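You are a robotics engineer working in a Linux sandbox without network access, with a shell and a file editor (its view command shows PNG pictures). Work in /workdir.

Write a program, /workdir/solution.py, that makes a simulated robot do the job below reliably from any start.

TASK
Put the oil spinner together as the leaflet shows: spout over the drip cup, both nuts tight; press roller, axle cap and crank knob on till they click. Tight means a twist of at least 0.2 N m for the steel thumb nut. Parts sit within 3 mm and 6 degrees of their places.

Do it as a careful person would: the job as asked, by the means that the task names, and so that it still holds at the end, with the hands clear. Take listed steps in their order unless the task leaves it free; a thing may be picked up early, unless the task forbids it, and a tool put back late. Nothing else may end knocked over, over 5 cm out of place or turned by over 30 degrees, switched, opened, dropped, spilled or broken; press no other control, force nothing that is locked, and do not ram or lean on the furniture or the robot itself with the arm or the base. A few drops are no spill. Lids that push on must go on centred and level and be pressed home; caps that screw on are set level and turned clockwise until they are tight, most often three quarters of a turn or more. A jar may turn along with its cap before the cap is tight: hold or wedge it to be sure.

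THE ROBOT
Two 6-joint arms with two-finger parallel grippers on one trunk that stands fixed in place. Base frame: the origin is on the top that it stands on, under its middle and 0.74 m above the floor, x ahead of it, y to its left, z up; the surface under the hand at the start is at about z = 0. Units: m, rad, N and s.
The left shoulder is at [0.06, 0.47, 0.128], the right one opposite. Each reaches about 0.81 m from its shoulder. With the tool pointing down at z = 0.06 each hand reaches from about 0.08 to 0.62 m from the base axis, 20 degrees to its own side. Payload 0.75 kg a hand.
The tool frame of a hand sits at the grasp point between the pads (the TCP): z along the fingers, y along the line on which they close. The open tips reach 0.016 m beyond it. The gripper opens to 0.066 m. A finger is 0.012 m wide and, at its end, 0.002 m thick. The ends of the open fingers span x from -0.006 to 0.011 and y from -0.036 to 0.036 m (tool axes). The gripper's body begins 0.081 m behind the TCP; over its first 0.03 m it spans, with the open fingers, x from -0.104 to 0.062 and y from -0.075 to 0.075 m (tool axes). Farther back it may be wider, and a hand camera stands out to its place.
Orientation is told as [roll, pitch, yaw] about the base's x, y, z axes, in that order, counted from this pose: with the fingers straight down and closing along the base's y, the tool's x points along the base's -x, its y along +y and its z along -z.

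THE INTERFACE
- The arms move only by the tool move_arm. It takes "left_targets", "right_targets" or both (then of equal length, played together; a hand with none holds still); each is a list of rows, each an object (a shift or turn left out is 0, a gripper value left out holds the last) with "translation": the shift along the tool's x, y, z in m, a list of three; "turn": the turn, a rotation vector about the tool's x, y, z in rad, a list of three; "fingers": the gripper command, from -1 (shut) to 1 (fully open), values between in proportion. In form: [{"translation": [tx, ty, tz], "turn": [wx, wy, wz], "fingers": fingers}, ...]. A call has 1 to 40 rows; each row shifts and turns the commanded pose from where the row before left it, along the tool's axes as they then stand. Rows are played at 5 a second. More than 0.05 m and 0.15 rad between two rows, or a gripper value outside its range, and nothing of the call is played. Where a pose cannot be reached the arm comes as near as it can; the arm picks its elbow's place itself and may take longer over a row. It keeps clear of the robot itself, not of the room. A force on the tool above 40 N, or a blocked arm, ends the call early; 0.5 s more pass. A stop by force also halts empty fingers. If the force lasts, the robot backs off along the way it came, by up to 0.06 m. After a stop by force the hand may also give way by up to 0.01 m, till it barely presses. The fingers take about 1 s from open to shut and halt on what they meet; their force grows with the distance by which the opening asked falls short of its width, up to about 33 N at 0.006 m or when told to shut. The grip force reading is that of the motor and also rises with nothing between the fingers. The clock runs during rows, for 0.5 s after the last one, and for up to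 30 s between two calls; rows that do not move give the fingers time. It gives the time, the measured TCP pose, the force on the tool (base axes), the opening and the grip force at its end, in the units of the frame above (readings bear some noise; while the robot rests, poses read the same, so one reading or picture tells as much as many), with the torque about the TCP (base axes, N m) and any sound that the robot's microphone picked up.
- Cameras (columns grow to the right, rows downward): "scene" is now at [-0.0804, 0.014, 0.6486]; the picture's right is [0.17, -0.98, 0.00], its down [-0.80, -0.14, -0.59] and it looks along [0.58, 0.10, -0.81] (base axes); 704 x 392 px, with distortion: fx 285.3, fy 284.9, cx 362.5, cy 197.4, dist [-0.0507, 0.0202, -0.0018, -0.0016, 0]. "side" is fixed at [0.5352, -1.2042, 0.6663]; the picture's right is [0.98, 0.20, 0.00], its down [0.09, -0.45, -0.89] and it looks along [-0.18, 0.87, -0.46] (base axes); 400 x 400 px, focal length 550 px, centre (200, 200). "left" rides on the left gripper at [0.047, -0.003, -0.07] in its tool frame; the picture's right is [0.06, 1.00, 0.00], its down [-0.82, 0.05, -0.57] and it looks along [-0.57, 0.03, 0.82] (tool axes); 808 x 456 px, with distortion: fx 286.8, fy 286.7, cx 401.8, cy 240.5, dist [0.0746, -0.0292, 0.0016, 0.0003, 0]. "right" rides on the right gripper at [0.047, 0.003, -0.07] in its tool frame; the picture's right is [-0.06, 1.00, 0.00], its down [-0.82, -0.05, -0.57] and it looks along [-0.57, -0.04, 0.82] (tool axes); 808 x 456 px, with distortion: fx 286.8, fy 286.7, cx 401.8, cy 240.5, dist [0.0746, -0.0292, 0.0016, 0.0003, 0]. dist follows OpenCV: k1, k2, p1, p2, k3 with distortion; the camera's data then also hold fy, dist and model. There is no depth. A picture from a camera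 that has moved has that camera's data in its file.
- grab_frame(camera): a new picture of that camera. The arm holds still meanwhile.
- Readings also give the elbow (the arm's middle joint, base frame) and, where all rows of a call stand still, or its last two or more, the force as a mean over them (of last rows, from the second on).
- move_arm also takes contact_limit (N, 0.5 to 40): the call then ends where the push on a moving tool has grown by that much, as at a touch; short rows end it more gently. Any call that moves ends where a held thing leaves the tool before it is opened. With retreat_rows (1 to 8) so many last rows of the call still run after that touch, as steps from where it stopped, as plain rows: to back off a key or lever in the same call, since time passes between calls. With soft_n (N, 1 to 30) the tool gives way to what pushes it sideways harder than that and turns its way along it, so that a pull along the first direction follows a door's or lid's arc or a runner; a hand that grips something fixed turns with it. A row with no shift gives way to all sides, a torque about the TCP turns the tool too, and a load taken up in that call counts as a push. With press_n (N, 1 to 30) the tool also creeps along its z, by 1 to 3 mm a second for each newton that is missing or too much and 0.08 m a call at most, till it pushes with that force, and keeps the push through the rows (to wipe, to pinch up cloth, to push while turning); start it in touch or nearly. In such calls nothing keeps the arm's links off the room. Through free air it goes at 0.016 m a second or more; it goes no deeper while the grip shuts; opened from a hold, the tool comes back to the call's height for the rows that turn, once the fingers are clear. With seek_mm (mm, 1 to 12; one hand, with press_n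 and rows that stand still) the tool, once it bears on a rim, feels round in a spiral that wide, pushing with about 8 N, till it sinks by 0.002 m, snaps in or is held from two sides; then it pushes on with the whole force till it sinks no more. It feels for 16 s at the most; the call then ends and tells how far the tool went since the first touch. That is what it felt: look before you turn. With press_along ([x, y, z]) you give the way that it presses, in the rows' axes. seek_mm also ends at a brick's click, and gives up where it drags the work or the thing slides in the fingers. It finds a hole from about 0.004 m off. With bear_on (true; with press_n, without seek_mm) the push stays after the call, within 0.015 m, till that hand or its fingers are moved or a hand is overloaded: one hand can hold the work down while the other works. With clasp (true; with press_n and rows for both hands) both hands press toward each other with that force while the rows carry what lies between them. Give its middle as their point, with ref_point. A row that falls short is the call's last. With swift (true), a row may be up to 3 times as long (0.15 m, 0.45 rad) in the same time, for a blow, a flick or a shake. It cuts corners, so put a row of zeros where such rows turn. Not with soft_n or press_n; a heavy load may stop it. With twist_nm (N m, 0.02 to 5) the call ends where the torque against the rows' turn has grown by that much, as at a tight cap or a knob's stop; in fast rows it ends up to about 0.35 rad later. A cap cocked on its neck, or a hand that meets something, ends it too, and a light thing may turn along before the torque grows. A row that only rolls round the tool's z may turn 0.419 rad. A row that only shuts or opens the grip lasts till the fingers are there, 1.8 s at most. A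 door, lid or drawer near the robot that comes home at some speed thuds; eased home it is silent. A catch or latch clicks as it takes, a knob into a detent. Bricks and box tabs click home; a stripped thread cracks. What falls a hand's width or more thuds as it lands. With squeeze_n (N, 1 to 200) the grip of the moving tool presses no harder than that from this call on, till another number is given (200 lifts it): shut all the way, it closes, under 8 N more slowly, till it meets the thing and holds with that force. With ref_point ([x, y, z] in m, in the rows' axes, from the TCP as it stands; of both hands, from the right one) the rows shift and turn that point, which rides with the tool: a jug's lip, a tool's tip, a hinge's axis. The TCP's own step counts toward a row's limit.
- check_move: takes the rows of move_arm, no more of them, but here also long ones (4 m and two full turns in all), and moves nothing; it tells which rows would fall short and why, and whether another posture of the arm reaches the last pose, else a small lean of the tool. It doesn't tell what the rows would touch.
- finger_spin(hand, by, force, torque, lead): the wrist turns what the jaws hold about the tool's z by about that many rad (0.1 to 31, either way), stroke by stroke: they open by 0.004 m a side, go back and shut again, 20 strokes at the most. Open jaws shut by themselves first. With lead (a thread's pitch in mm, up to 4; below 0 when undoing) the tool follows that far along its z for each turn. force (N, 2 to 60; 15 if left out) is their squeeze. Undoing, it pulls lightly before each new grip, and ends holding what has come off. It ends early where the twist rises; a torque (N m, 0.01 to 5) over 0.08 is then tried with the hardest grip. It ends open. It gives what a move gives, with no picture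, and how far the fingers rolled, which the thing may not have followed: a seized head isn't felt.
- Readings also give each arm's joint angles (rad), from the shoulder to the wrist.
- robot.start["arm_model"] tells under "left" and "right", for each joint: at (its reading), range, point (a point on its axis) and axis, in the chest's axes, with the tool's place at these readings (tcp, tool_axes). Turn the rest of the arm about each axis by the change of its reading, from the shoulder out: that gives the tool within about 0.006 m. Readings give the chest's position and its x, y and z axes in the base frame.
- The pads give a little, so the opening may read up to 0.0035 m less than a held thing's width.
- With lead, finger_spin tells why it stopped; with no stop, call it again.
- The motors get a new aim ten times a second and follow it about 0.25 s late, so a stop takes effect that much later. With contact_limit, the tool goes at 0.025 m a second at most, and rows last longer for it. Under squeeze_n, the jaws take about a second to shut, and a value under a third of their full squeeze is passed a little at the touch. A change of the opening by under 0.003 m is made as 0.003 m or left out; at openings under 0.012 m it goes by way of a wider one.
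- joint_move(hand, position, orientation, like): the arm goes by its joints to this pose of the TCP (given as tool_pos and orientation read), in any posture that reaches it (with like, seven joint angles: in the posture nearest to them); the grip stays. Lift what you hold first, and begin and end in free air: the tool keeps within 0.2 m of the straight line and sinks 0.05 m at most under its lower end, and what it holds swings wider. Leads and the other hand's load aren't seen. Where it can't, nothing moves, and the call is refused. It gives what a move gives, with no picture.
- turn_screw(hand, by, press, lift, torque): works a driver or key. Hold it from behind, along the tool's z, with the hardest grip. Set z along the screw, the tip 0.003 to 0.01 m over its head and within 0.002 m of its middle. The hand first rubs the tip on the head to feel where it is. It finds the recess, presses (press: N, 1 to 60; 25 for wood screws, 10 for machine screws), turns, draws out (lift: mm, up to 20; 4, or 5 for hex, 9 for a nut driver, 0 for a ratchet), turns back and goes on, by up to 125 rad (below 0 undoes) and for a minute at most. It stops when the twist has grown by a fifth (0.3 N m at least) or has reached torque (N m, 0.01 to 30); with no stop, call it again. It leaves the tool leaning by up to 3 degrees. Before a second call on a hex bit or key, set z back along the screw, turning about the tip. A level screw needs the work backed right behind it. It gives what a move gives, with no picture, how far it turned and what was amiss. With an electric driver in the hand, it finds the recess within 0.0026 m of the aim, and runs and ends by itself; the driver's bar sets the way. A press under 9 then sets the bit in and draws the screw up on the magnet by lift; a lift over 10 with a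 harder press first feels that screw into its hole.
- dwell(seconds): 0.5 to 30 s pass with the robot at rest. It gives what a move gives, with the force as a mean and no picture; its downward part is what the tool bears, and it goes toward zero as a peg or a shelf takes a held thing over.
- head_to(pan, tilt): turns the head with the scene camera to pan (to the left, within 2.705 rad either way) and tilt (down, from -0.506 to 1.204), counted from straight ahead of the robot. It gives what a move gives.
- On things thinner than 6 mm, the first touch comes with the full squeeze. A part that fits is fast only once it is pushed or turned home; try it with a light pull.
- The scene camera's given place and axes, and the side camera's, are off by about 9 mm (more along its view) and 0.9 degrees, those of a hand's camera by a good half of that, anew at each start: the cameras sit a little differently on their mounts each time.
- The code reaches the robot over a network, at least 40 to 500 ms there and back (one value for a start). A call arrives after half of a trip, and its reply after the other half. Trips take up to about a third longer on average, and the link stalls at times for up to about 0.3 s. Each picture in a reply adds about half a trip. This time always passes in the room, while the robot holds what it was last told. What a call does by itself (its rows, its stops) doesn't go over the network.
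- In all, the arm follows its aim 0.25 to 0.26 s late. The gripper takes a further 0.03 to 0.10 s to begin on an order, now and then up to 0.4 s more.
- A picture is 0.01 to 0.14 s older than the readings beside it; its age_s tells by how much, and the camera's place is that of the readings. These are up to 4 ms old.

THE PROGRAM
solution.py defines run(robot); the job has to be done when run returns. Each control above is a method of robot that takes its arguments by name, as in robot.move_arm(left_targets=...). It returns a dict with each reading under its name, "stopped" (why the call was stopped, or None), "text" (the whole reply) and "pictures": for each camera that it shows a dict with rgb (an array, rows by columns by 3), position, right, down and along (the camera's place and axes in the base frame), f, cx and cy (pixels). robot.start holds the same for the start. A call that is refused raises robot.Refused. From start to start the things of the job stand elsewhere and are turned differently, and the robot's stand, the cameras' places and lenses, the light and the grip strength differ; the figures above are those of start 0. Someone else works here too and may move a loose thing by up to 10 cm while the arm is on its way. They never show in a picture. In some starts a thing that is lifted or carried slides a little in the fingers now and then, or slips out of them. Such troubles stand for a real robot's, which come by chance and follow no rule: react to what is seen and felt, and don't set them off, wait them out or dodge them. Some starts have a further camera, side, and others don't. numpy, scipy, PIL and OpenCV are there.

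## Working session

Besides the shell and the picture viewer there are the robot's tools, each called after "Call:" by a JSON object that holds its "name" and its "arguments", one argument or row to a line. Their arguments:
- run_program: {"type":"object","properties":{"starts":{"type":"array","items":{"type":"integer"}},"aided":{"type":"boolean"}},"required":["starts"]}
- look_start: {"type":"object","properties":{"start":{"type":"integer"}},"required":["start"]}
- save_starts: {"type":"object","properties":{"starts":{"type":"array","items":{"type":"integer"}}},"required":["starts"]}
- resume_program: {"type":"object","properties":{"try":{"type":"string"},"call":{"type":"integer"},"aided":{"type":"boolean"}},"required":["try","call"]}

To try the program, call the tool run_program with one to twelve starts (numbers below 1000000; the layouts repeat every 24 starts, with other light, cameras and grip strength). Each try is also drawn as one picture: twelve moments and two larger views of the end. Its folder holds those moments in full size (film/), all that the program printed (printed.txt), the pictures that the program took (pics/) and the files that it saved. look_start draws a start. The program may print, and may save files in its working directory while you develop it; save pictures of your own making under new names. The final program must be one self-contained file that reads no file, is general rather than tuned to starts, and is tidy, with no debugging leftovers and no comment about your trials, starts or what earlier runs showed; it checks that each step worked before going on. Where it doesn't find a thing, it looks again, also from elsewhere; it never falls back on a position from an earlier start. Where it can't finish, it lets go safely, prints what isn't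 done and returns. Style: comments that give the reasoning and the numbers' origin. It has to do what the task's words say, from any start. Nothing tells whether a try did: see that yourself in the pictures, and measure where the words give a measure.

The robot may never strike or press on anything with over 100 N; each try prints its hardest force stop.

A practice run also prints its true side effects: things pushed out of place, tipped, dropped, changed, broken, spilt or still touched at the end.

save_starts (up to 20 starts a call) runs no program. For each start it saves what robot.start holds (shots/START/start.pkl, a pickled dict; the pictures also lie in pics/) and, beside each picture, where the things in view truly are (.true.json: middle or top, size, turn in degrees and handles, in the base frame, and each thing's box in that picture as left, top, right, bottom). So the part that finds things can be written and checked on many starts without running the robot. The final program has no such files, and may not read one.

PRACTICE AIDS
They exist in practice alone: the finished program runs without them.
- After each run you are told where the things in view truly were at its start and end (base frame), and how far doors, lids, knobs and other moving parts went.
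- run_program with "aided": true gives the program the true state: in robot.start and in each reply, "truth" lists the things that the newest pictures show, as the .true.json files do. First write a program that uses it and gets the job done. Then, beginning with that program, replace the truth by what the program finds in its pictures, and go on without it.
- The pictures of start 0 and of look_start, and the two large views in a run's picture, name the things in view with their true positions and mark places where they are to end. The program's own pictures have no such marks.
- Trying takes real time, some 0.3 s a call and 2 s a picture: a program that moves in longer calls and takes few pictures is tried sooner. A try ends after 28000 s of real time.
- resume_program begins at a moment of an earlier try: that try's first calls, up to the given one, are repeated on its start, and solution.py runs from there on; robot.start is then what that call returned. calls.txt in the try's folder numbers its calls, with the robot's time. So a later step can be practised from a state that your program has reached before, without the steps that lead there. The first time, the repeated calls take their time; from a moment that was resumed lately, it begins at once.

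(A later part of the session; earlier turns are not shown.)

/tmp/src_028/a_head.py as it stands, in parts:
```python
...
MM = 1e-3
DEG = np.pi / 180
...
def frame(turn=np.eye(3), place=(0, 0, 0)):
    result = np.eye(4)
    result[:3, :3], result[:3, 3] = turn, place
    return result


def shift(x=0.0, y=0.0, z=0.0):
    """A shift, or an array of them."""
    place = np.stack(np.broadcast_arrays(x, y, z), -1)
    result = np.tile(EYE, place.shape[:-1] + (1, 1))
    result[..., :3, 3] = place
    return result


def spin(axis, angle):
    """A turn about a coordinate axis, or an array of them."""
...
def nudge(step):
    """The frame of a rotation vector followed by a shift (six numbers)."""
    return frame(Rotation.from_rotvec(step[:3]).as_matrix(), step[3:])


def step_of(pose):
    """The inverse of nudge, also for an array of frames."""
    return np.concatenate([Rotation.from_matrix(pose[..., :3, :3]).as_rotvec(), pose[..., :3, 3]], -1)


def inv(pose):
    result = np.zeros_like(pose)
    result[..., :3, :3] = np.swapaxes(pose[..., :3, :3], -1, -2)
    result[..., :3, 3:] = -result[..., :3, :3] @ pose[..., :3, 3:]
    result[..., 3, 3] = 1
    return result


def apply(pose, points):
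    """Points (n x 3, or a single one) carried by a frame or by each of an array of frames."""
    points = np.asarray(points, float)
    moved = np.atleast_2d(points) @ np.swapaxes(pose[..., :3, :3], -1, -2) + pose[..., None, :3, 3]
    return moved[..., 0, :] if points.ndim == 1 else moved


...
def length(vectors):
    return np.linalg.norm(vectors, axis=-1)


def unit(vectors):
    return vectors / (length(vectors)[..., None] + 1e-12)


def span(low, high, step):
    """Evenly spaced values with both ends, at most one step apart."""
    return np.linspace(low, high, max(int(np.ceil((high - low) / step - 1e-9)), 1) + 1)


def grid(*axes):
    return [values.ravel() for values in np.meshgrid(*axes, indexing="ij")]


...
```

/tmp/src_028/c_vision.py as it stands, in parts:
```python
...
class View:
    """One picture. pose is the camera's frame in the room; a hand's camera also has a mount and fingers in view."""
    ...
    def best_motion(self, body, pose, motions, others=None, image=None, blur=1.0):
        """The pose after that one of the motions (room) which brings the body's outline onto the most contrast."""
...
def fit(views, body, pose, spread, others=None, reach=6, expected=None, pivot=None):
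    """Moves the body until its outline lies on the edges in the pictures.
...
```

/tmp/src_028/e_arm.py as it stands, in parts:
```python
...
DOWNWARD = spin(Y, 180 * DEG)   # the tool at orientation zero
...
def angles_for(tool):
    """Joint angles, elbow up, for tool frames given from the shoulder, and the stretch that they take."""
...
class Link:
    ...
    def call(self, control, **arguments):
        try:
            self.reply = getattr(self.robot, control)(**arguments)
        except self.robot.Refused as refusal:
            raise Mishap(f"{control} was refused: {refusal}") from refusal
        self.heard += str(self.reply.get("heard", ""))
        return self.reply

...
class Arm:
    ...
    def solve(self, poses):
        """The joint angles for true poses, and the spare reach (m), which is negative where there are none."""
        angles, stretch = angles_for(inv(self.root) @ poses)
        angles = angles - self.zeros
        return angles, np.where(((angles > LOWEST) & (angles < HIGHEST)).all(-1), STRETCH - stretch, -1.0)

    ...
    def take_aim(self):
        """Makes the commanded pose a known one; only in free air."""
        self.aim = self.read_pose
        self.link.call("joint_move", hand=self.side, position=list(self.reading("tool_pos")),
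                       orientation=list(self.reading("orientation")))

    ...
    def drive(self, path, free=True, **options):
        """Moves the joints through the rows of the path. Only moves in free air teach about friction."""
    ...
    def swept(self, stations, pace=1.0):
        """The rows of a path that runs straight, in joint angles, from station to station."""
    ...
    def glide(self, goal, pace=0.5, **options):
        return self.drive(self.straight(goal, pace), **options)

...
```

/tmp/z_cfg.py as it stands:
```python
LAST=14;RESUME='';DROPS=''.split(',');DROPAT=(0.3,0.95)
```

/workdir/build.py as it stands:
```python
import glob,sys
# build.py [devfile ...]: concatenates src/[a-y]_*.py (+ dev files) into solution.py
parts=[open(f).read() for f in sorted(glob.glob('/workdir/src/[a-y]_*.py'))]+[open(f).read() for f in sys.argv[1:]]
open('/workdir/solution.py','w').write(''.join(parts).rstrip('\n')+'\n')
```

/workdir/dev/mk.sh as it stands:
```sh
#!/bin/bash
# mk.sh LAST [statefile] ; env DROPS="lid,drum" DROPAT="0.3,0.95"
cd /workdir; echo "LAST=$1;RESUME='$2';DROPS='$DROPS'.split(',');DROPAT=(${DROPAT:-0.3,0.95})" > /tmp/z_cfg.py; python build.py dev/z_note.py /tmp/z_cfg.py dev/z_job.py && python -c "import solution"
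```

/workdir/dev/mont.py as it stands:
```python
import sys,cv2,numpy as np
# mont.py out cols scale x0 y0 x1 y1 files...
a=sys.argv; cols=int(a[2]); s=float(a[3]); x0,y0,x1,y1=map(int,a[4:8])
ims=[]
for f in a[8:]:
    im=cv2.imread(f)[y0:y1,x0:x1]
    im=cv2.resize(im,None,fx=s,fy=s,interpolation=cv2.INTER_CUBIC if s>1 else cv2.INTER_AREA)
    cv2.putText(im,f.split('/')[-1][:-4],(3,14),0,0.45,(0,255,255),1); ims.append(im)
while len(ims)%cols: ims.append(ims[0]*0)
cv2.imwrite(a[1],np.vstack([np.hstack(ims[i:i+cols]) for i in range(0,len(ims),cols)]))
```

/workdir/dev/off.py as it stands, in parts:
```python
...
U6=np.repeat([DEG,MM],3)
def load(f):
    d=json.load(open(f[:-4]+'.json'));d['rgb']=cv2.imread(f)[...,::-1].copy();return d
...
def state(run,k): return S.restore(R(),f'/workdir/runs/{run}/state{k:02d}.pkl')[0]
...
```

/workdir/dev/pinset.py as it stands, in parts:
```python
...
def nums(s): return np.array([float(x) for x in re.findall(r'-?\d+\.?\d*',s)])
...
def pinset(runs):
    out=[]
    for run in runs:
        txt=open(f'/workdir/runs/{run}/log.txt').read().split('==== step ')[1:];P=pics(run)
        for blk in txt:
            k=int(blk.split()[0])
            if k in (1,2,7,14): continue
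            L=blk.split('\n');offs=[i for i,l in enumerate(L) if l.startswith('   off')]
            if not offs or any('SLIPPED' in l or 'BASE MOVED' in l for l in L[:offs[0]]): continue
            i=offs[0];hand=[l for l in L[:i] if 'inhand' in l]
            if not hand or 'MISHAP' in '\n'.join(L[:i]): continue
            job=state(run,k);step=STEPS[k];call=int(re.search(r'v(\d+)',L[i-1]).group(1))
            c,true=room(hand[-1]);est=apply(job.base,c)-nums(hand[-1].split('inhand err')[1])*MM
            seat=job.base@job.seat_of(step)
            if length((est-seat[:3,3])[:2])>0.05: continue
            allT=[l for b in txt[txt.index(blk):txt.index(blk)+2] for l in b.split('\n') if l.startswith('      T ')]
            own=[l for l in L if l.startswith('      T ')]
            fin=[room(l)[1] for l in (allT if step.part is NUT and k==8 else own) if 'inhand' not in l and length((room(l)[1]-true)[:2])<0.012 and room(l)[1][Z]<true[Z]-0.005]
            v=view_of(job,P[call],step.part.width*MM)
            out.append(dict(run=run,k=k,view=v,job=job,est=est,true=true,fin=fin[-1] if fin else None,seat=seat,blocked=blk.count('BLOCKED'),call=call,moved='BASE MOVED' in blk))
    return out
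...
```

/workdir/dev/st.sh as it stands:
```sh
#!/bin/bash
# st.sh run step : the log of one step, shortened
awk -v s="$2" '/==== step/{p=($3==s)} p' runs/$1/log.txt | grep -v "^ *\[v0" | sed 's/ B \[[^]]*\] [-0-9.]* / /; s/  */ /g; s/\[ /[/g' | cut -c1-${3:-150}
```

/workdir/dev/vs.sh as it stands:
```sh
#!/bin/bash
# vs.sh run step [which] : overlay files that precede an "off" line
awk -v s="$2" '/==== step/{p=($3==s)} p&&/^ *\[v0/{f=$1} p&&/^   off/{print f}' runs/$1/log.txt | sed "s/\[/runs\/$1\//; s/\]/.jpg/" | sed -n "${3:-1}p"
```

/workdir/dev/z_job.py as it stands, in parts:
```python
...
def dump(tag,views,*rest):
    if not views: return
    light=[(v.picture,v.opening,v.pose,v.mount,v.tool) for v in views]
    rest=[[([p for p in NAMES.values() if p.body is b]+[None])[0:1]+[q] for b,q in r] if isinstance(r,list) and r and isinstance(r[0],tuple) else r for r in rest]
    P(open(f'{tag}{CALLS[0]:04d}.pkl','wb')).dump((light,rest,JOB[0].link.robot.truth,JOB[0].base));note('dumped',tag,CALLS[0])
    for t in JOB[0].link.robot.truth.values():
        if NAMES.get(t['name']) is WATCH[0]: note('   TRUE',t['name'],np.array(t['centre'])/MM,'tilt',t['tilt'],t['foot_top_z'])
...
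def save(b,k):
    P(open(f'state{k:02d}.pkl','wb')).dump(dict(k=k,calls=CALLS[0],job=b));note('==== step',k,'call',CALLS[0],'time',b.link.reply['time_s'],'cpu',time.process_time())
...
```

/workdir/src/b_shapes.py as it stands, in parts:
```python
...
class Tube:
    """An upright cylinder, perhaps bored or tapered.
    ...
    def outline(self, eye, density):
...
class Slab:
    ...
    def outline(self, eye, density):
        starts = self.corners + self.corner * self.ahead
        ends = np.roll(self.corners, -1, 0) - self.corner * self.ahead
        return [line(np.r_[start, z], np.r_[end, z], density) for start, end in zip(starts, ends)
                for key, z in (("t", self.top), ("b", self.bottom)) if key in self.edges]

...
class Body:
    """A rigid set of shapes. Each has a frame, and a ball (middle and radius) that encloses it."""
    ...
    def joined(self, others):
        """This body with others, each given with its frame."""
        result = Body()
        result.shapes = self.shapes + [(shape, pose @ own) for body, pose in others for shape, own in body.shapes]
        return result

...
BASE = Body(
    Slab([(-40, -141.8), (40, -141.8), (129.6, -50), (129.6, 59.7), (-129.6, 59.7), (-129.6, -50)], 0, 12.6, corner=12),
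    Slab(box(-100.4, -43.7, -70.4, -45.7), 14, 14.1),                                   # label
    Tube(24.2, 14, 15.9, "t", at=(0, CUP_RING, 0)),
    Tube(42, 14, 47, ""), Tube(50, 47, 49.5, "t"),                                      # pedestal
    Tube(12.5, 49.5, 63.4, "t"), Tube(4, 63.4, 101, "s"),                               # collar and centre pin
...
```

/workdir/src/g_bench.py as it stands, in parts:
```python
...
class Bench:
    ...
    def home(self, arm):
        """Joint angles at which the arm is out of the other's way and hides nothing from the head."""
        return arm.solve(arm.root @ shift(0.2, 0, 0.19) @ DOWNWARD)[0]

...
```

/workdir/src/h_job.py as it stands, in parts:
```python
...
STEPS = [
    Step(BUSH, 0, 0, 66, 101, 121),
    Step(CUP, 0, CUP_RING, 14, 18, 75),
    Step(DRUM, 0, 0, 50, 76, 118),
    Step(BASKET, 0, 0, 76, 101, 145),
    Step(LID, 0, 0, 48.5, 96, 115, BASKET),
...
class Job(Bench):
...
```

```bash
cd /workdir; cat > dev/z_probe.py <<'E'
def run(robot):
    job=Job(robot);rng=np.random.default_rng(1)
    for arm in job.arms:
        arm.take_aim();arm.drive(arm.swept([arm.angles,job.home(arm)]))
    arm=job.arms[0]
    def watch(tag):
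        p=[arm.read_pose];t=[job.link.reply['time_s']]
        r=robot.grab_frame(camera='left');v=View(r['pictures']['left']);p.append(v.read@inv(arm.read_mount));t.append(r.get('time_s',0))
        for _ in range(3):
            job.link.call('dwell',seconds=0.5);p.append(arm.read_pose);t.append(job.link.reply['time_s'])
        print(tag,np.array(t)-t[0],*[((q-p[-1])[:3,3]/MM).round(1) for q in p[:-1]])
    for k in range(5):
        goal=shift(rng.uniform(0.3,0.45),rng.uniform(0,0.3),rng.uniform(0.25,0.3))@spin(Z,rng.uniform(-2,2))@spin(Y,-rng.uniform(0,0.5))@DOWNWARD
        q,sp=arm.solve(goal)
        if sp<0: continue
        arm.drive(arm.swept([arm.angles,q],0.7));watch('long  ')
        arm.glide(shift(z=-0.02)@goal,0.3);watch('glide ')
        arm.drive(arm.angles+np.array([0.3,0,0,0,0.4,0])*DEG);watch('settle')
E
python build.py dev/z_note.py dev/z_probe.py; python -c "import solution"
```

```text
(no output)
```

Call:
{"name": "run_program", "arguments": {
  "starts": [5]
}}

```text
start 5: the program ran to its end; ended at 67 s after 49 calls; force stops 0; side effects: none; picture: runs/033_start5/film.png
truly, at the start (base frame, m): spinner base middle [0.242, 0.029, 0.084], turned -20.0 degrees; drip cup middle [0.235, -0.247, 0.014], turned -129.0 degrees; bearing bush middle [0.395, -0.278, 0.005], turned 21.0 degrees; spinner drum middle [0.565, 0.355, 0.04], turned -33.0 degrees; spinner basket middle [0.28, 0.26, 0.048], turned 85.0 degrees; spinner lid middle [0.228, 0.488, 0.011], turned 122.0 degrees; spacer sleeve middle [0.113, -0.265, 0.02], turned 64.0 degrees; spacer sleeve middle [0.173, -0.181, 0.02], turned 122.0 degrees; bridge bar middle [0.472, -0.237, 0.021], turned -83.0 degrees; hand wheel middle [0.37, -0.175,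 0.013], turned -70.0 degrees; steel thumb nut middle [0.171, -0.376, 0.007], turned 127.0 degrees; steel thumb nut middle [0.343, -0.424, 0.007], turned -173.0 degrees; drive roller middle [0.491, 0.079, 0.009], turned -157.0 degrees; axle cap middle [0.115, -0.339, 0.007], turned -26.0 degrees; crank knob middle [0.424, 0.3, 0.009], turned -135.0 degrees; oil spinner leaflet middle [0.627, -0.009, 0.133], turned -91.0 degrees
truly, at the end (base frame, m): spinner base middle [0.242, 0.029, 0.084], turned -20.0 degrees; drip cup middle [0.235, -0.247, 0.014], turned -129.0 degrees; bearing bush middle [0.395, -0.278, 0.005], turned 21.0 degrees; spinner drum middle [0.565, 0.355, 0.04], turned -33.0 degrees; spinner basket middle [0.28, 0.26, 0.048], turned 85.0 degrees; spinner lid middle [0.228, 0.488, 0.011], turned 122.0 degrees; spacer sleeve middle [0.113, -0.265, 0.02], turned 64.0 degrees; spacer sleeve middle [0.173, -0.181, 0.02], turned 122.0 degrees; bridge bar middle [0.472, -0.237, 0.021], turned -83.0 degrees; hand wheel middle [0.37, -0.175, 0.013], turned -70.0 degrees; steel thumb nut middle [0.171, -0.376, 0.007], turned 127.0 degrees; steel thumb nut middle [0.343, -0.424, 0.007], turned -173.0 degrees; drive roller middle [0.491, 0.079, 0.009], turned -157.0 degrees; axle cap middle [0.115, -0.339, 0.007], turned -26.0 degrees; crank knob middle [0.424, 0.3, 0.009], turned -135.0 degrees; oil spinner leaflet middle [0.627, -0.009, 0.133], turned -91.0 degrees
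long   [  0.  -13.5   1.6   2.9   4.2] [-0.8  0.5 -0.5] [-2.  -0.2 -0.4] [-0.5  0.3 -0.3] [-0.4  0.1 -0.2]
glide  [  0.  -19.4   1.6   2.8   4. ] [ 0.4 -0.5  0. ] [-0.8 -1.1 -0.1] [ 0.3 -0.3 -0.1] [ 0.1 -0.1 -0.1]
settle [  0.  -24.5   1.6   2.8   4. ] [ 0.3 -0.4  0. ] [-0.7 -1.1 -0.2] [ 0.2 -0.2 -0.1] [ 0.1 -0.1 -0.1]
long   [  0.  -33.6   1.5   2.8   4. ] [ 0.3  0.8 -1.4] [ 0.   0.9 -1.4] [ 0.   0.  -0.8] [ 0.   0.  -0.4]
glide  [  0.  -39.3   1.6   2.8   4. ] [ 0.3 -0.5  0.1] [-0.1 -0.2 -0.1] [ 0.2 -0.3  0. ] [ 0.1 -0.1  0. ]
settle [  0.  -44.4   1.5   2.7   4. ] [-0.1  0.1 -0.9] [-0.6  0.5 -0.6] [ 0.   0.1 -0.6] [ 0.1  0.1 -0.4]
long   [  0.  -52.    1.6   2.8   4. ] [-0.3  0.7 -0.8] [-1.4  0.4 -0.3] [-0.2  0.4 -0.4] [-0.2  0.3 -0.3]
glide  [  0.  -57.7   1.6   2.8   4. ] [ 0.2 -0.5 -0.4] [-0.9 -0.3 -0.4] [ 0.1 -0.3 -0.3] [ 0.1 -0.1 -0.2]
settle [  0.  -62.8   1.6   2.8   4. ] [ 0.1 -0.3 -0.4] [-1.  -0.4 -0.6] [ 0.  -0.2 -0.2] [ 0.  -0.1 -0.1]
```

```bash
cd /workdir; cat > dev/z_probe.py <<'E'
def run(robot):
    job=Job(robot);rng=np.random.default_rng(1);U=np.repeat([DEG,MM],3);out=[]
    for arm in job.arms:
        print(arm.read_mount[:3,3]/MM)
        arm.take_aim();arm.drive(arm.swept([arm.angles,job.home(arm)]))
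    arm=job.arms[0]
    for k in range(14):
        goal=shift(rng.uniform(0.25,0.42),rng.uniform(0,0.35),rng.uniform(0.25,0.3))@spin(Z,rng.uniform(-2.5,2.5))@spin(Y,-rng.uniform(0,0.5))@DOWNWARD
        q,sp=arm.solve(goal)
        if sp<0: continue
        arm.drive(arm.swept([arm.angles,q],1.0));r0=job.link.reply;job.link.call('dwell',seconds=10);a=arm.read_pose;r1=job.link.reply
        r=robot.grab_frame(camera='left');v=View(r['pictures']['left']);job.link.call('dwell',seconds=0.5)
        p={k:x for k,x in r['pictures']['left'].items() if k!='rgb'}
        print(step_of(inv(a)@v.read@inv(arm.read_mount))/U,step_of(inv(a)@arm.read_pose)[3:]/MM,arm.angles/DEG)
        out.append((r0,r1,p,job.link.reply))
    print(r['text'],p)
    pickle.dump((out,{k:v for k,v in robot.start.items() if k!='pictures'},{k:x for k,x in robot.start['pictures']['left'].items() if k!='rgb'}),open('probe.pkl','wb'))
E
python build.py dev/z_note.py dev/z_probe.py; python -c "import solution"
```

```text
(no output)
```

Call:
{"name": "run_program", "arguments": {
  "starts": [5]
}}

```text
start 5: the program ran to its end; ended at 153 s after 40 calls; force stops 0; side effects: none; picture: runs/034_start5/film.png
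truly, at the start (base frame, m): spinner base middle [0.242, 0.029, 0.084], turned -20.0 degrees; drip cup middle [0.235, -0.247, 0.014], turned -129.0 degrees; bearing bush middle [0.395, -0.278, 0.005], turned 21.0 degrees; spinner drum middle [0.565, 0.355, 0.04], turned -33.0 degrees; spinner basket middle [0.28, 0.26, 0.048], turned 85.0 degrees; spinner lid middle [0.228, 0.488, 0.011], turned 122.0 degrees; spacer sleeve middle [0.113, -0.265, 0.02], turned 64.0 degrees; spacer sleeve middle [0.173, -0.181, 0.02], turned 122.0 degrees; bridge bar middle [0.472, -0.237, 0.021], turned -83.0 degrees; hand wheel middle [0.37, -0.175, 0.013], turned -70.0 degrees; steel thumb nut middle [0.171, -0.376, 0.007], turned 127.0 degrees; steel thumb nut middle [0.343, -0.424, 0.007], turned -173.0 degrees; drive roller middle [0.491, 0.079, 0.009], turned -157.0 degrees; axle cap middle [0.115, -0.339, 0.007], turned -26.0 degrees; crank knob middle [0.424, 0.3, 0.009], turned -135.0 degrees; oil spinner leaflet middle [0.627, -0.009, 0.133], turned -91.0 degrees
truly, at the end (base frame, m): spinner base middle [0.242, 0.029, 0.084], turned -20.0 degrees; drip cup middle [0.235, -0.247, 0.014], turned -129.0 degrees; bearing bush middle [0.395, -0.278, 0.005], turned 21.0 degrees; spinner drum middle [0.565, 0.355, 0.04], turned -33.0 degrees; spinner basket middle [0.28, 0.26, 0.048], turned 85.0 degrees; spinner lid middle [0.228, 0.488, 0.011], turned 122.0 degrees; spacer sleeve middle [0.113, -0.265, 0.02], turned 64.0 degrees; spacer sleeve middle [0.173, -0.181, 0.02], turned 122.0 degrees; bridge bar middle [0.472, -0.237, 0.021], turned -83.0 degrees; hand wheel middle [0.37, -0.175, 0.013], turned -70.0 degrees; steel thumb nut middle [0.171, -0.376, 0.007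], turned 127.0 degrees; steel thumb nut middle [0.343, -0.424, 0.007], turned -173.0 degrees; drive roller middle [0.491, 0.079, 0.009], turned -157.0 degrees; axle cap middle [0.115, -0.339, 0.007], turned -26.0 degrees; crank knob middle [0.424, 0.3, 0.009], turned -135.0 degrees
[ 47.43  -3.76 -70.51]
[ 46.29   2.83 -70.8 ]
[-0.06 -0.08  0.01  0.08  1.5  -0.09] [ 0.2  -0.1  -0.03] [ -29.07  -82.58   77.88    3.7   102.74 -156.72]
[-0.06  0.04  0.06 -0.01  0.24  0.49] [ 0.1   0.02 -0.1 ] [-35.45 -87.12  80.06   0.61  96.17 -49.7 ]
[-0.12 -0.11  0.03  0.47  1.15  0.18] [ 0.1  -0.01 -0.01] [ -45.01  -60.58   46.77    7.23  108.68 -125.59]
[ 0.    0.07 -0.03 -1.03  0.65  0.22] [-0.1  -0.01  0.01] [-56.64 -49.72  28.86  -3.57 103.72  27.08]
[-0.03  0.05 -0.07 -0.64  0.81  0.59] [-0.02 -0.11 -0.22] [-30.22 -76.02  72.75 -25.51  82.1   67.67]
[-0.04 -0.   -0.06 -0.88  0.48  0.46] [ 0.08 -0.06 -0.14] [-19.22 -92.81  87.25 -18.56  79.8   50.36]
[ 0.04  0.1   0.01 -0.91  0.85  0.59] [-0.05  0.02  0.13] [-36.07 -77.62  69.25 -21.24  88.32  63.79]
[-0.02 -0.12  0.04  0.47  1.06 -0.02] [ 0.02 -0.    0.2 ] [ -34.84  -76.06   70.31    4.72   99.2  -121.  ]
[-0.08 -0.1  -0.02  0.15  1.45 -0.15] [-0.12  0.06  0.03] [ -44.97  -88.21   77.97    6.75  112.18 -150.94]
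taken {'position': array([0.28, 0.24, 0.35]), 'right': array([-0.93, -0.36, -0.01]), 'down': array([-0.25,  0.61,  0.75]), 'along': array([-0.26,  0.7 , -0.66]), 'f': 286.8, 'cx': 401.8, 'cy': 240.5, 'fy': 286.7, 'dist': array([ 0.07, -0.03,  0.  ,  0.  ,  0.  ]), 'model': 'radial', 'age_s': 0.043}
```

```bash
cd /workdir; cat > /tmp/t.py <<'E'
exec(open('/workdir/dev/off.py').read())
out,st,p0=pickle.load(open('/workdir/runs/034_start5/probe.pkl','rb'))
def rp(r,s='left'): return frame(Rotation.from_euler("xyz",r[s+"_orientation"]).as_matrix(),r[s+"_tool_pos"])@DOWNWARD
def cam(p): return frame(Rotation.from_matrix(np.column_stack([p["right"],p["down"],p["along"]])).as_matrix(),p['position'])
np.set_printoptions(precision=5)
print(p0['position'],p0['right'],st['left_tool_pos'],st['left_joint angles'],st['chest position'],[o[1]['chest position'] for o in out[:4]],[o[1]['chest axes'][0] for o in out[:4]])
np.set_printoptions(precision=2)
pairs=[(rp(st),cam(p0))]+[(rp(r1),cam(p)) for r0,r1,p,r2 in out]
A=np.vstack([np.c_[T[:3,:3],np.eye(3)] for T,C in pairs]);y=np.concatenate([(C-T)[:3,3] for T,C in pairs])
x=np.linalg.lstsq(A,y,rcond=None)[0];print('m,b',x/MM);print((A@x-y).reshape(-1,3)/MM)
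sh=shift(*np.add(st["chest position"],st["arm_model"]['left']["point"][1]))
print('joint readings minus my angles')
for r in [st]+[o[1] for o in out]:
    q=angles_for(inv(sh)@rp(r))[0];j=np.array(r['left_joint angles'])[[0,1,3,4,5,6]]
    print((q-j*[-1,1,1,1,1,-1])/DEG,(q+j)/DEG)
print('mounts at starts')
for f in sorted(glob.glob('/workdir/shots/*/start.pkl'))[:12]:
    s=pickle.load(open(f,'rb'));print(f.split('/')[-2],*[step_of(inv(rp(s,k))@cam(s['pictures'][k]))/U6 for k in('left','right')],np.array(s['chest position'])/MM)
E
python /tmp/t.py
```

```text
[0.3172 0.2016 0.2963] [-0.0581  0.9983  0.0096] [0.364, 0.2059, 0.2254] [0.716, 0.157, 0.0, 1.381, 0.0, 1.616, 0.712] [0.0003, 0.0001, 0.1281] [[0.0003, 0.0001, 0.1281], [0.0003, 0.0001, 0.1281], [0.0003, 0.0001, 0.1281], [0.0003, 0.0001, 0.1281]] [[1.0, 0.0, 0.0], [1.0, 0.0, 0.0], [1.0, 0.0, 0.0], [1.0, 0.0, 0.0]]
m,b [ 47.09  -2.88 -70.67  -0.21  -0.8   -0.35]
[[ 0.13  0.08 -0.19]
 [-0.07 -0.07 -0.13]
 [-0.12 -0.08  0.27]
 [ 0.04  0.04  0.22]
 [-0.04  0.04 -0.14]
 [ 0.04 -0.17  0.11]
 [-0.01  0.09 -0.01]
 [-0.06  0.09 -0.02]
 [ 0.04  0.11 -0.01]
 [ 0.05 -0.11 -0.1 ]]
joint readings minus my angles
[ -0.02 -78.87 -11.13   0.05   0.02  -0.13] [ -0.02 -60.88 147.12   0.05 185.2   -0.13]
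[ -0.08 -78.84 -11.17   7.31   0.06  -0.13] [ -0.08 -86.41 167.02   0.09 205.41  -0.13]
[ -0.06 -78.88 -11.18   1.22  -0.    -0.21] [ -0.06 -95.27 171.25   0.07 192.4   -0.21]
[ -0.08 -78.81 -11.18  14.45  -0.02  -0.16] [ -0.08 -42.37 104.78   0.01 217.36  -0.16]
[ -0.02 -78.97 -10.91  -7.07  -0.18  -0.02] [ -0.02 -20.53  68.74  -0.08 207.57  -0.02]
[ -0.   -78.85 -11.16 -51.05  -0.02  -0.03] [ -0.   -73.   156.49  -0.06 164.42  -0.03]
[ -0.04 -78.81 -11.13 -37.06  -0.04  -0.07] [  -0.04 -106.77  185.62   -0.05  159.59   -0.07]
[ -0.07 -78.83 -11.14 -42.33  -0.06  -0.09] [ -0.07 -76.42 149.63  -0.16 176.75  -0.09]
[ -0.06 -78.75 -11.21   9.42   0.06  -0.1 ] [ -0.06 -73.37 151.74   0.02 198.42  -0.1 ]
[ -0.05 -78.79 -11.16  13.46   0.    -0.14] [ -0.05 -97.58 167.03   0.05 224.37  -0.14]
mounts at starts
0 [-28.16 -26.37  83.64  48.19  -2.65 -70.5 ] [-26.87 -28.54  90.25  46.89   1.89 -70.78] [  0.1  -0.  128. ]
1 [-27.97 -26.43  83.58  46.79  -3.49 -70.51] [-26.84 -28.53  90.17  46.92   3.26 -70.65] [ -0.    0.1 128. ]
10 [-28.08 -26.45  83.6   47.23  -2.13 -70.21] [-26.82 -28.5   90.21  48.09   2.84 -70.7 ] [ -0.1  -0.1 128.2]
11 [-28.17 -26.44  83.64  46.59  -2.41 -70.29] [-26.95 -28.55  90.21  48.13   3.36 -70.4 ] [ -0.1   0.1 128.1]
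2 [-28.13 -26.52  83.64  48.4   -2.56 -70.59] [-26.89 -28.58  90.24  47.03   2.18 -70.8 ] [ -0.    0.  128.1]
3 [-27.99 -26.39  83.58  47.75  -3.01 -70.71] [-26.84 -28.47  90.19  47.45   2.36 -70.59] [ -0.1  -0.1 127.9]
4 [-28.12 -26.59  83.58  47.02  -3.35 -70.02] [-26.88 -28.64  90.16  46.65   3.04 -70.28] [ -0.    0.1 127.8]
5 [-28.07 -26.42  83.61  47.43  -3.76 -70.51] [-26.82 -28.53  90.24  46.29   2.83 -70.8 ] [  0.3   0.1 128.1]
6 [-28.09 -26.36  83.56  46.6   -3.66 -70.61] [-26.9  -28.47  90.12  46.79   3.27 -70.6 ] [  0.    0.  128.2]
7 [-28.11 -26.43  83.52  47.73  -3.49 -70.41] [-26.88 -28.58  90.2   46.63   2.75 -70.91] [ -0.   -0.2 128. ]
8 [-28.08 -26.42  83.61  47.5   -2.61 -69.9 ] [-26.82 -28.58  90.12  47.39   2.49 -70.6 ] [ -0.2  -0.  128. ]
9 [-28.02 -26.42  83.62  47.89  -2.67 -70.19] [-26.74 -28.51  90.27  47.19   1.99 -70.59] [ -0.2   0.1 128.1]
```

```bash
cd /workdir; cat > /tmp/t3.py <<'E'
exec(open('/workdir/dev/off.py').read())
def rp(r,s='left'): return frame(Rotation.from_euler("xyz",r[s+"_orientation"]).as_matrix(),r[s+"_tool_pos"])@DOWNWARD
def cam(p): return frame(Rotation.from_matrix(np.column_stack([p["right"],p["down"],p["along"]])).as_matrix(),p['position'])
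M=np.array([[(inv(rp(s,k))@cam(s['pictures'][k]))[:3,3]/MM for k in('left','right')] for s in (pickle.load(open(f,'rb')) for f in glob.glob('/workdir/shots/*/start.pkl'))])
print(len(M),M.mean(0),M.std(0))
E
python /tmp/t3.py
cat > /tmp/t.py <<'E'
exec(open('/workdir/dev/pinset.py').read())
D=pickle.load(open('/tmp/pinset.pkl','rb'))
def tip(r,top,ch=1.2,deep=1.2): return Body(Tube(r,top-9,top-deep,"ts"),Tube(r-ch,top-deep,top,"t"))
rows=[];ST={};chk=[]
for d in D:
    k=d['k'];step=STEPS[k]
    if k in(3,4,13,8,9): continue
    L=open(f"/workdir/runs/{d['run']}/log.txt").read().split('==== step ')[k+1].split('\n')
    end=next((i for i,l in enumerate(L) if l.startswith('down') or (k==12 and l.startswith('press'))),None)
    if end is None or any(w in l for l in L[:end] for w in('MISHAP','SLIPPED','BASE MOVED')): continue
    off=nums(next(l for l in L if l.startswith('   off')));ent=[l for l in L[:end] if l.startswith('in')][-1];ent=nums(ent[ent.index('['):])[:6]
    pic,op,pose,mount,tool=d['view'];v=View(pic,op);v.pose,v.mount,v.tool=pose,mount,tool
    if d['run'] not in ST: ST[d['run']]=state(d['run'],0)
    arm=min(ST[d['run']].arms,key=lambda a:abs(a.mount-mount).max())
    bt=np.array([47.25,-2.9 if arm.side=='left' else 2.9,-70.5])*MM-arm.read_mount[:3,3]
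    fix=tool[:3,:3]@bt-DOWNWARD[:3,:3]@bt;est=d['est']+fix
    seat=d['seat'];mid=apply(nudge(off*U6),(0,0,step.part.height/2))[:2];e=(est-seat[:3,3])[:2]
    chk.append((length(mid)-length(e))/MM)
    if length(mid)<1.0*MM or abs(length(mid)-length(e))>0.6*MM: continue
    h=np.arctan2(e[1],e[0])-np.arctan2(mid[1],mid[0]);Rh=spin(Z,h)[:2,:2]
    base,fitted=d['job'];asm=BASE.joined([(STEPS[i].part.body,p) for i,(n,p) in enumerate(fitted)])
    held=shift(*est)@shift(z=-step.part.height/2);screen=Body().joined([(step.part.body,held)])
    a=fit([v],asm,base,(0.01,0.01,0.2,1.5,1.5,1.0),screen,reach=6,pivot=shift(*seat[:3,3]));s1=a.pose@inv(base)@seat
    T=tip(3.95,step.depth/MM);x,y=grid(*[span(-3.5,3.5,0.35)*MM]*2)
    f=fit([v],T,v.best_motion(T,s1,shift(x,y),screen,blur=0.7),(0.01,0.01,0.01,2,2,0.3),screen,reach=3,expected=s1)
    ax=unit(-tool[:2,X]);Rm=np.array([ax,[-ax[1],ax[0]]]);tilt=np.arctan2(-tool[Z,X],-tool[Z,Z])/DEG
    first=next(l for l in L if l.startswith('in'));first=nums(first[first.index('['):])[:6]
    rows.append((k,d['blocked'],tilt,f.count/max(len(v.outline(T,seat)[0]),1),*(Rm@(Rh@ent[3:5]+fix[:2]/MM)),*(Rm@(Rh@first[3:5]+fix[:2]/MM)),*(Rm@(s1-seat)[:2,3]/MM),(s1-seat)[Z,3]/MM,*(Rm@(f.pose-seat)[:2,3]/MM),*(Rm@fix[:2]/MM),int(d['run'][:3]),int(d['run'][9:])))
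R=np.array(sorted(rows));np.save('/tmp/R.npy',R)
np.set_printoptions(precision=1);print('check',np.std(chk),len(R))
print('k blk tilt vis | in xy | first xy | asm xyz | pin xy | fix')
print(R[(R[:,1]>0)])
for ks in ((0,),(5,6),(10,),(11,),(12,)):
    m=np.isin(R[:,0],ks);n=m&(R[:,3]>0.6)
    print(ks,m.sum(),'in',R[m,4:6].mean(0),R[m,4:6].std(0),'in-asm',(R[m,4:6]-R[m,8:10]).mean(0),(R[m,4:6]-R[m,8:10]).std(0),'in-pin',(R[n,4:6]-R[n,11:13]).mean(0),(R[n,4:6]-R[n,11:13]).std(0))
E
python /tmp/t.py 2>/dev/null
```

```text
12 [[ 47.43  -2.98 -70.37]
 [ 47.12   2.69 -70.64]] [[0.57 0.52 0.24]
 [0.54 0.48 0.17]]
```

```bash
cd /workdir; dev/mk.sh 14; python /tmp/t.py 2>&1 | tail -50
```

```text
/tmp/t.py:35: RuntimeWarning: Mean of empty slice.
  print(ks,m.sum(),'in',R[m,4:6].mean(0),R[m,4:6].std(0),'in-asm',(R[m,4:6]-R[m,8:10]).mean(0),(R[m,4:6]-R[m,8:10]).std(0),'in-pin',(R[n,4:6]-R[n,11:13]).mean(0),(R[n,4:6]-R[n,11:13]).std(0))
numpy/_core/_methods.py:136: RuntimeWarning: invalid value encountered in divide
  ret = um.true_divide(
numpy/_core/_methods.py:222: RuntimeWarning: Degrees of freedom <= 0 for slice
  ret = _var(a, axis=axis, dtype=dtype, out=out, ddof=ddof,
numpy/_core/_methods.py:180: RuntimeWarning: invalid value encountered in divide
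  arrmean = um.true_divide(arrmean, div, out=arrmean,
numpy/_core/_methods.py:211: RuntimeWarning: invalid value encountered in divide
  ret = um.true_divide(
check 0.5239282790581197 55
k blk tilt vis | in xy | first xy | asm xyz | pin xy | fix
[[ 0.   1.  -0.5  0.2  0.3 -0.3  0.7  0.2  0.4 -0.2  0.2  0.6 -0.3  1.3 -0.2 31.  25. ]
 [ 0.   1.  -0.2  0.  -0.5  0.3  1.  -0.1  0.3  0.6  0.   0.3  0.6  0.8 -0.1 31.   7. ]
 [ 5.   1.  55.   1.  -0.  -0.9  2.1  0.2 -1.  -0.3  0.   0.9  0.2  0.5 -0.8 27.   9. ]
 [ 6.   1.  29.8  1.   0.4 -0.1 -0.6  0.2 -0.6 -0.1 -0.2  1.3  1.6 -0.5  0.1 31.   9. ]
 [ 6.   2.  -0.6  0.6  1.1  0.2 -0.2  0.5  0.4 -0.1  0.  -0.3  0.6 -0.3  0.2 28.   3. ]
 [ 6.   2.  45.2  1.  -1.   0.6  0.9 -0.3 -0.2  0.1  0.  -0.7  0.1  0.2 -0.4 31.   7. ]
 [ 6.   4.  45.1  1.  -1.  -0.1 -0.   0.1 -0.  -1.  -0.   1.  -1.   0.3  0.8 31.  10. ]
 [11.   4.  15.3  1.  -0.7  1.4 -0.9  1.8 -0.9 -0.   0.2 -0.8  0.1  0.   1.7 31.   5. ]
 [12.   3.  22.1  1.  -1.5 -0.   0.3 -0.1  0.5 -0.2 -1.1  0.5 -0.2  0.1 -0.6 31.   6. ]
 [12.   4.  29.7  1.  -2.4  0.9 -1.2  0.1 -0.5  0.2 -1.2 -0.4  0.2 -0.1 -0.5 31.   7. ]]
(0,) 11 in [ 0.2 -0.2] [0.8 0.5] in-asm [-0.2 -0.1] [0.7 0.5] in-pin [-0.6 -0.2] [0.8 0.5]
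(5, 6) 21 in [-0.3 -0.2] [0.6 0.5] in-asm [ 0.2 -0.1] [0.6 0.6] in-pin [ 0.1 -0.2] [1.8 0.7]
(10,) 9 in [-0.6  0.6] [0.9 0.9] in-asm [-0.5  0.1] [0.6 0.5] in-pin [nan nan] [nan nan]
(11,) 7 in [0.  0.2] [1.2 1.5] in-asm [-0.2  0.3] [1.3 1.3] in-pin [-0.5  0.4] [1.2 1.6]
(12,) 7 in [-0.5  0.2] [1.3 0.7] in-asm [-0.3  0.1] [1.5 0.5] in-pin [-0.6  0.2] [1.5 0.3]
```

```bash
cd /workdir; for r in 031_start7 031_start6 031_start5 031_start8 031_start11; do dev/st.sh $r 12 150 | grep "^move\|^grip \|inhand\|^measure" | head -7; echo; done; python dev/mont.py /tmp/m.png 4 1.6 480 150 730 350 $(for r in 031_start7 031_start6 031_start5 031_start8; do awk '/==== step/{p=($3==12)} p&&/^grip /{getline; print $1; exit}' runs/$r/log.txt | sed "s/\[/runs\/$r\//; s/\]/.jpg/"; done)  $(dev/vs.sh 031_start7 12 2) $(dev/vs.sh 031_start6 12 2) $(dev/vs.sh 031_start5 12 2) $(dev/vs.sh 031_start8 12 2)
```

```text
move axle cap right True 30.00
measure axle cap 0.65 [-0.34 -1.16 0.03]
measure axle cap 0.41 [-0.42 -0.2 0.06]
 T [-37. -201. 7.] tilt 0 yaw -85.00 [0.001, 0.014] inhand err [2.3 0.96 0.4 ]
grip axle cap 0.53 57 [-0. 0.03 0. -0.75 0.01 0.03] free 0.80 [-0.38 3.56 0.25 -0.08 -0.02 0.04]
 T [50. -4. 215.] tilt 0 yaw -85.00 [0.209, 0.222] inhand err [2.62 1.65 -0.33]
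 T [50. -4. 215.] tilt 0 yaw -85.00 [0.209, 0.222] inhand err [2.62 1.65 -0.33]

move axle cap right True 22.00
measure axle cap 0.81 [-1.73 0.72 -0. ]
measure axle cap 0.48 [-0.32 -0.11 -0.01]
 T [459.25 -99.06 7. ] tilt 0 yaw -63.00 [0.0, 0.013] inhand err [1.75 -1.12 0.51]
grip axle cap 0.95 39 [0. -0.01 -0. 0.03 0.01 -0.16] free 0.97 [-0.04 0.12 0.01 0.32 0.08 -0.72]
 T [49.51 1.3 211. ] tilt 1 yaw -1.00 [0.205, 0.218] inhand err [0.06 1.03 -1.02]
 T [49.51 1.3 212. ] tilt 1 yaw -1.00 [0.205, 0.218] inhand err [0.06 1.03 -0.02]

move axle cap right True 37.00
measure axle cap 0.56 [1.66 -0.41 0.01]
measure axle cap 0.45 [-0.05 -0.42 -0.03]
 T [14.97 -431.58 7. ] tilt 0 yaw -4.00 [0.0, 0.013] inhand err [4.89 -3.09 0.52]
grip axle cap 0.75 60 [0. -0.05 -0.01 -0.55 -0.19 -0.33] free 0.83 [0.14 0.51 -0.01 0.71 0.21 -1.51]
 T [47.77 1.97 212. ] tilt 0 yaw -144.00 [0.206, 0.219] inhand err [1.17 1.45 -0.54]
 T [47.41 2.91 212. ] tilt 0 yaw -144.00 [0.206, 0.219] inhand err [1.15 2.45 -0.54]

move axle cap right True 22.00
measure axle cap 0.57 [1.24 -0.39 0.04]
measure axle cap 0.39 [-0.27 -0.09 0.06]
 T [343. -176. 7.] tilt 0 yaw -80.00 [0.0, 0.013] inhand err [2.58 -0.96 0.39]
grip axle cap 0.82 45 [-0. 0. 0.01 -0.26 0.14 -0.08] free 0.89 [-0.26 2.83 0.12 0.37 -0.05 -0.94]
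 T [46. -10. 216.] tilt 1 yaw -65.00 [0.209, 0.223] inhand err [0.88 -0. 0.3 ]
 T [46. -10. 216.] tilt 1 yaw -65.00 [0.209, 0.223] inhand err [0.88 -0. 0.3 ]

move axle cap right True 22.00
measure axle cap 0.54 [-0.09 -1.29 0.02]
measure axle cap 0.54 [0.24 -0.12 0.08]
 T [471. 43. 7.] tilt 0 yaw 254.00 [0.0, 0.013] inhand err [1.33 0.88 0.35]
grip axle cap 0.75 60 [-0. 0. 0. 0.76 0.06 -0.27] free 0.82 [0.15 1.43 -0.04 0.26 0.03 -0.9 ]
 T [54. 0. 220.] tilt 2 yaw -44.00 [0.213, 0.227] inhand err [0.14 1.53 -0.08]
 T [53. 0. 220.] tilt 2 yaw -44.00 [0.213, 0.227] inhand err [0.14 2.53 -0.08]
```

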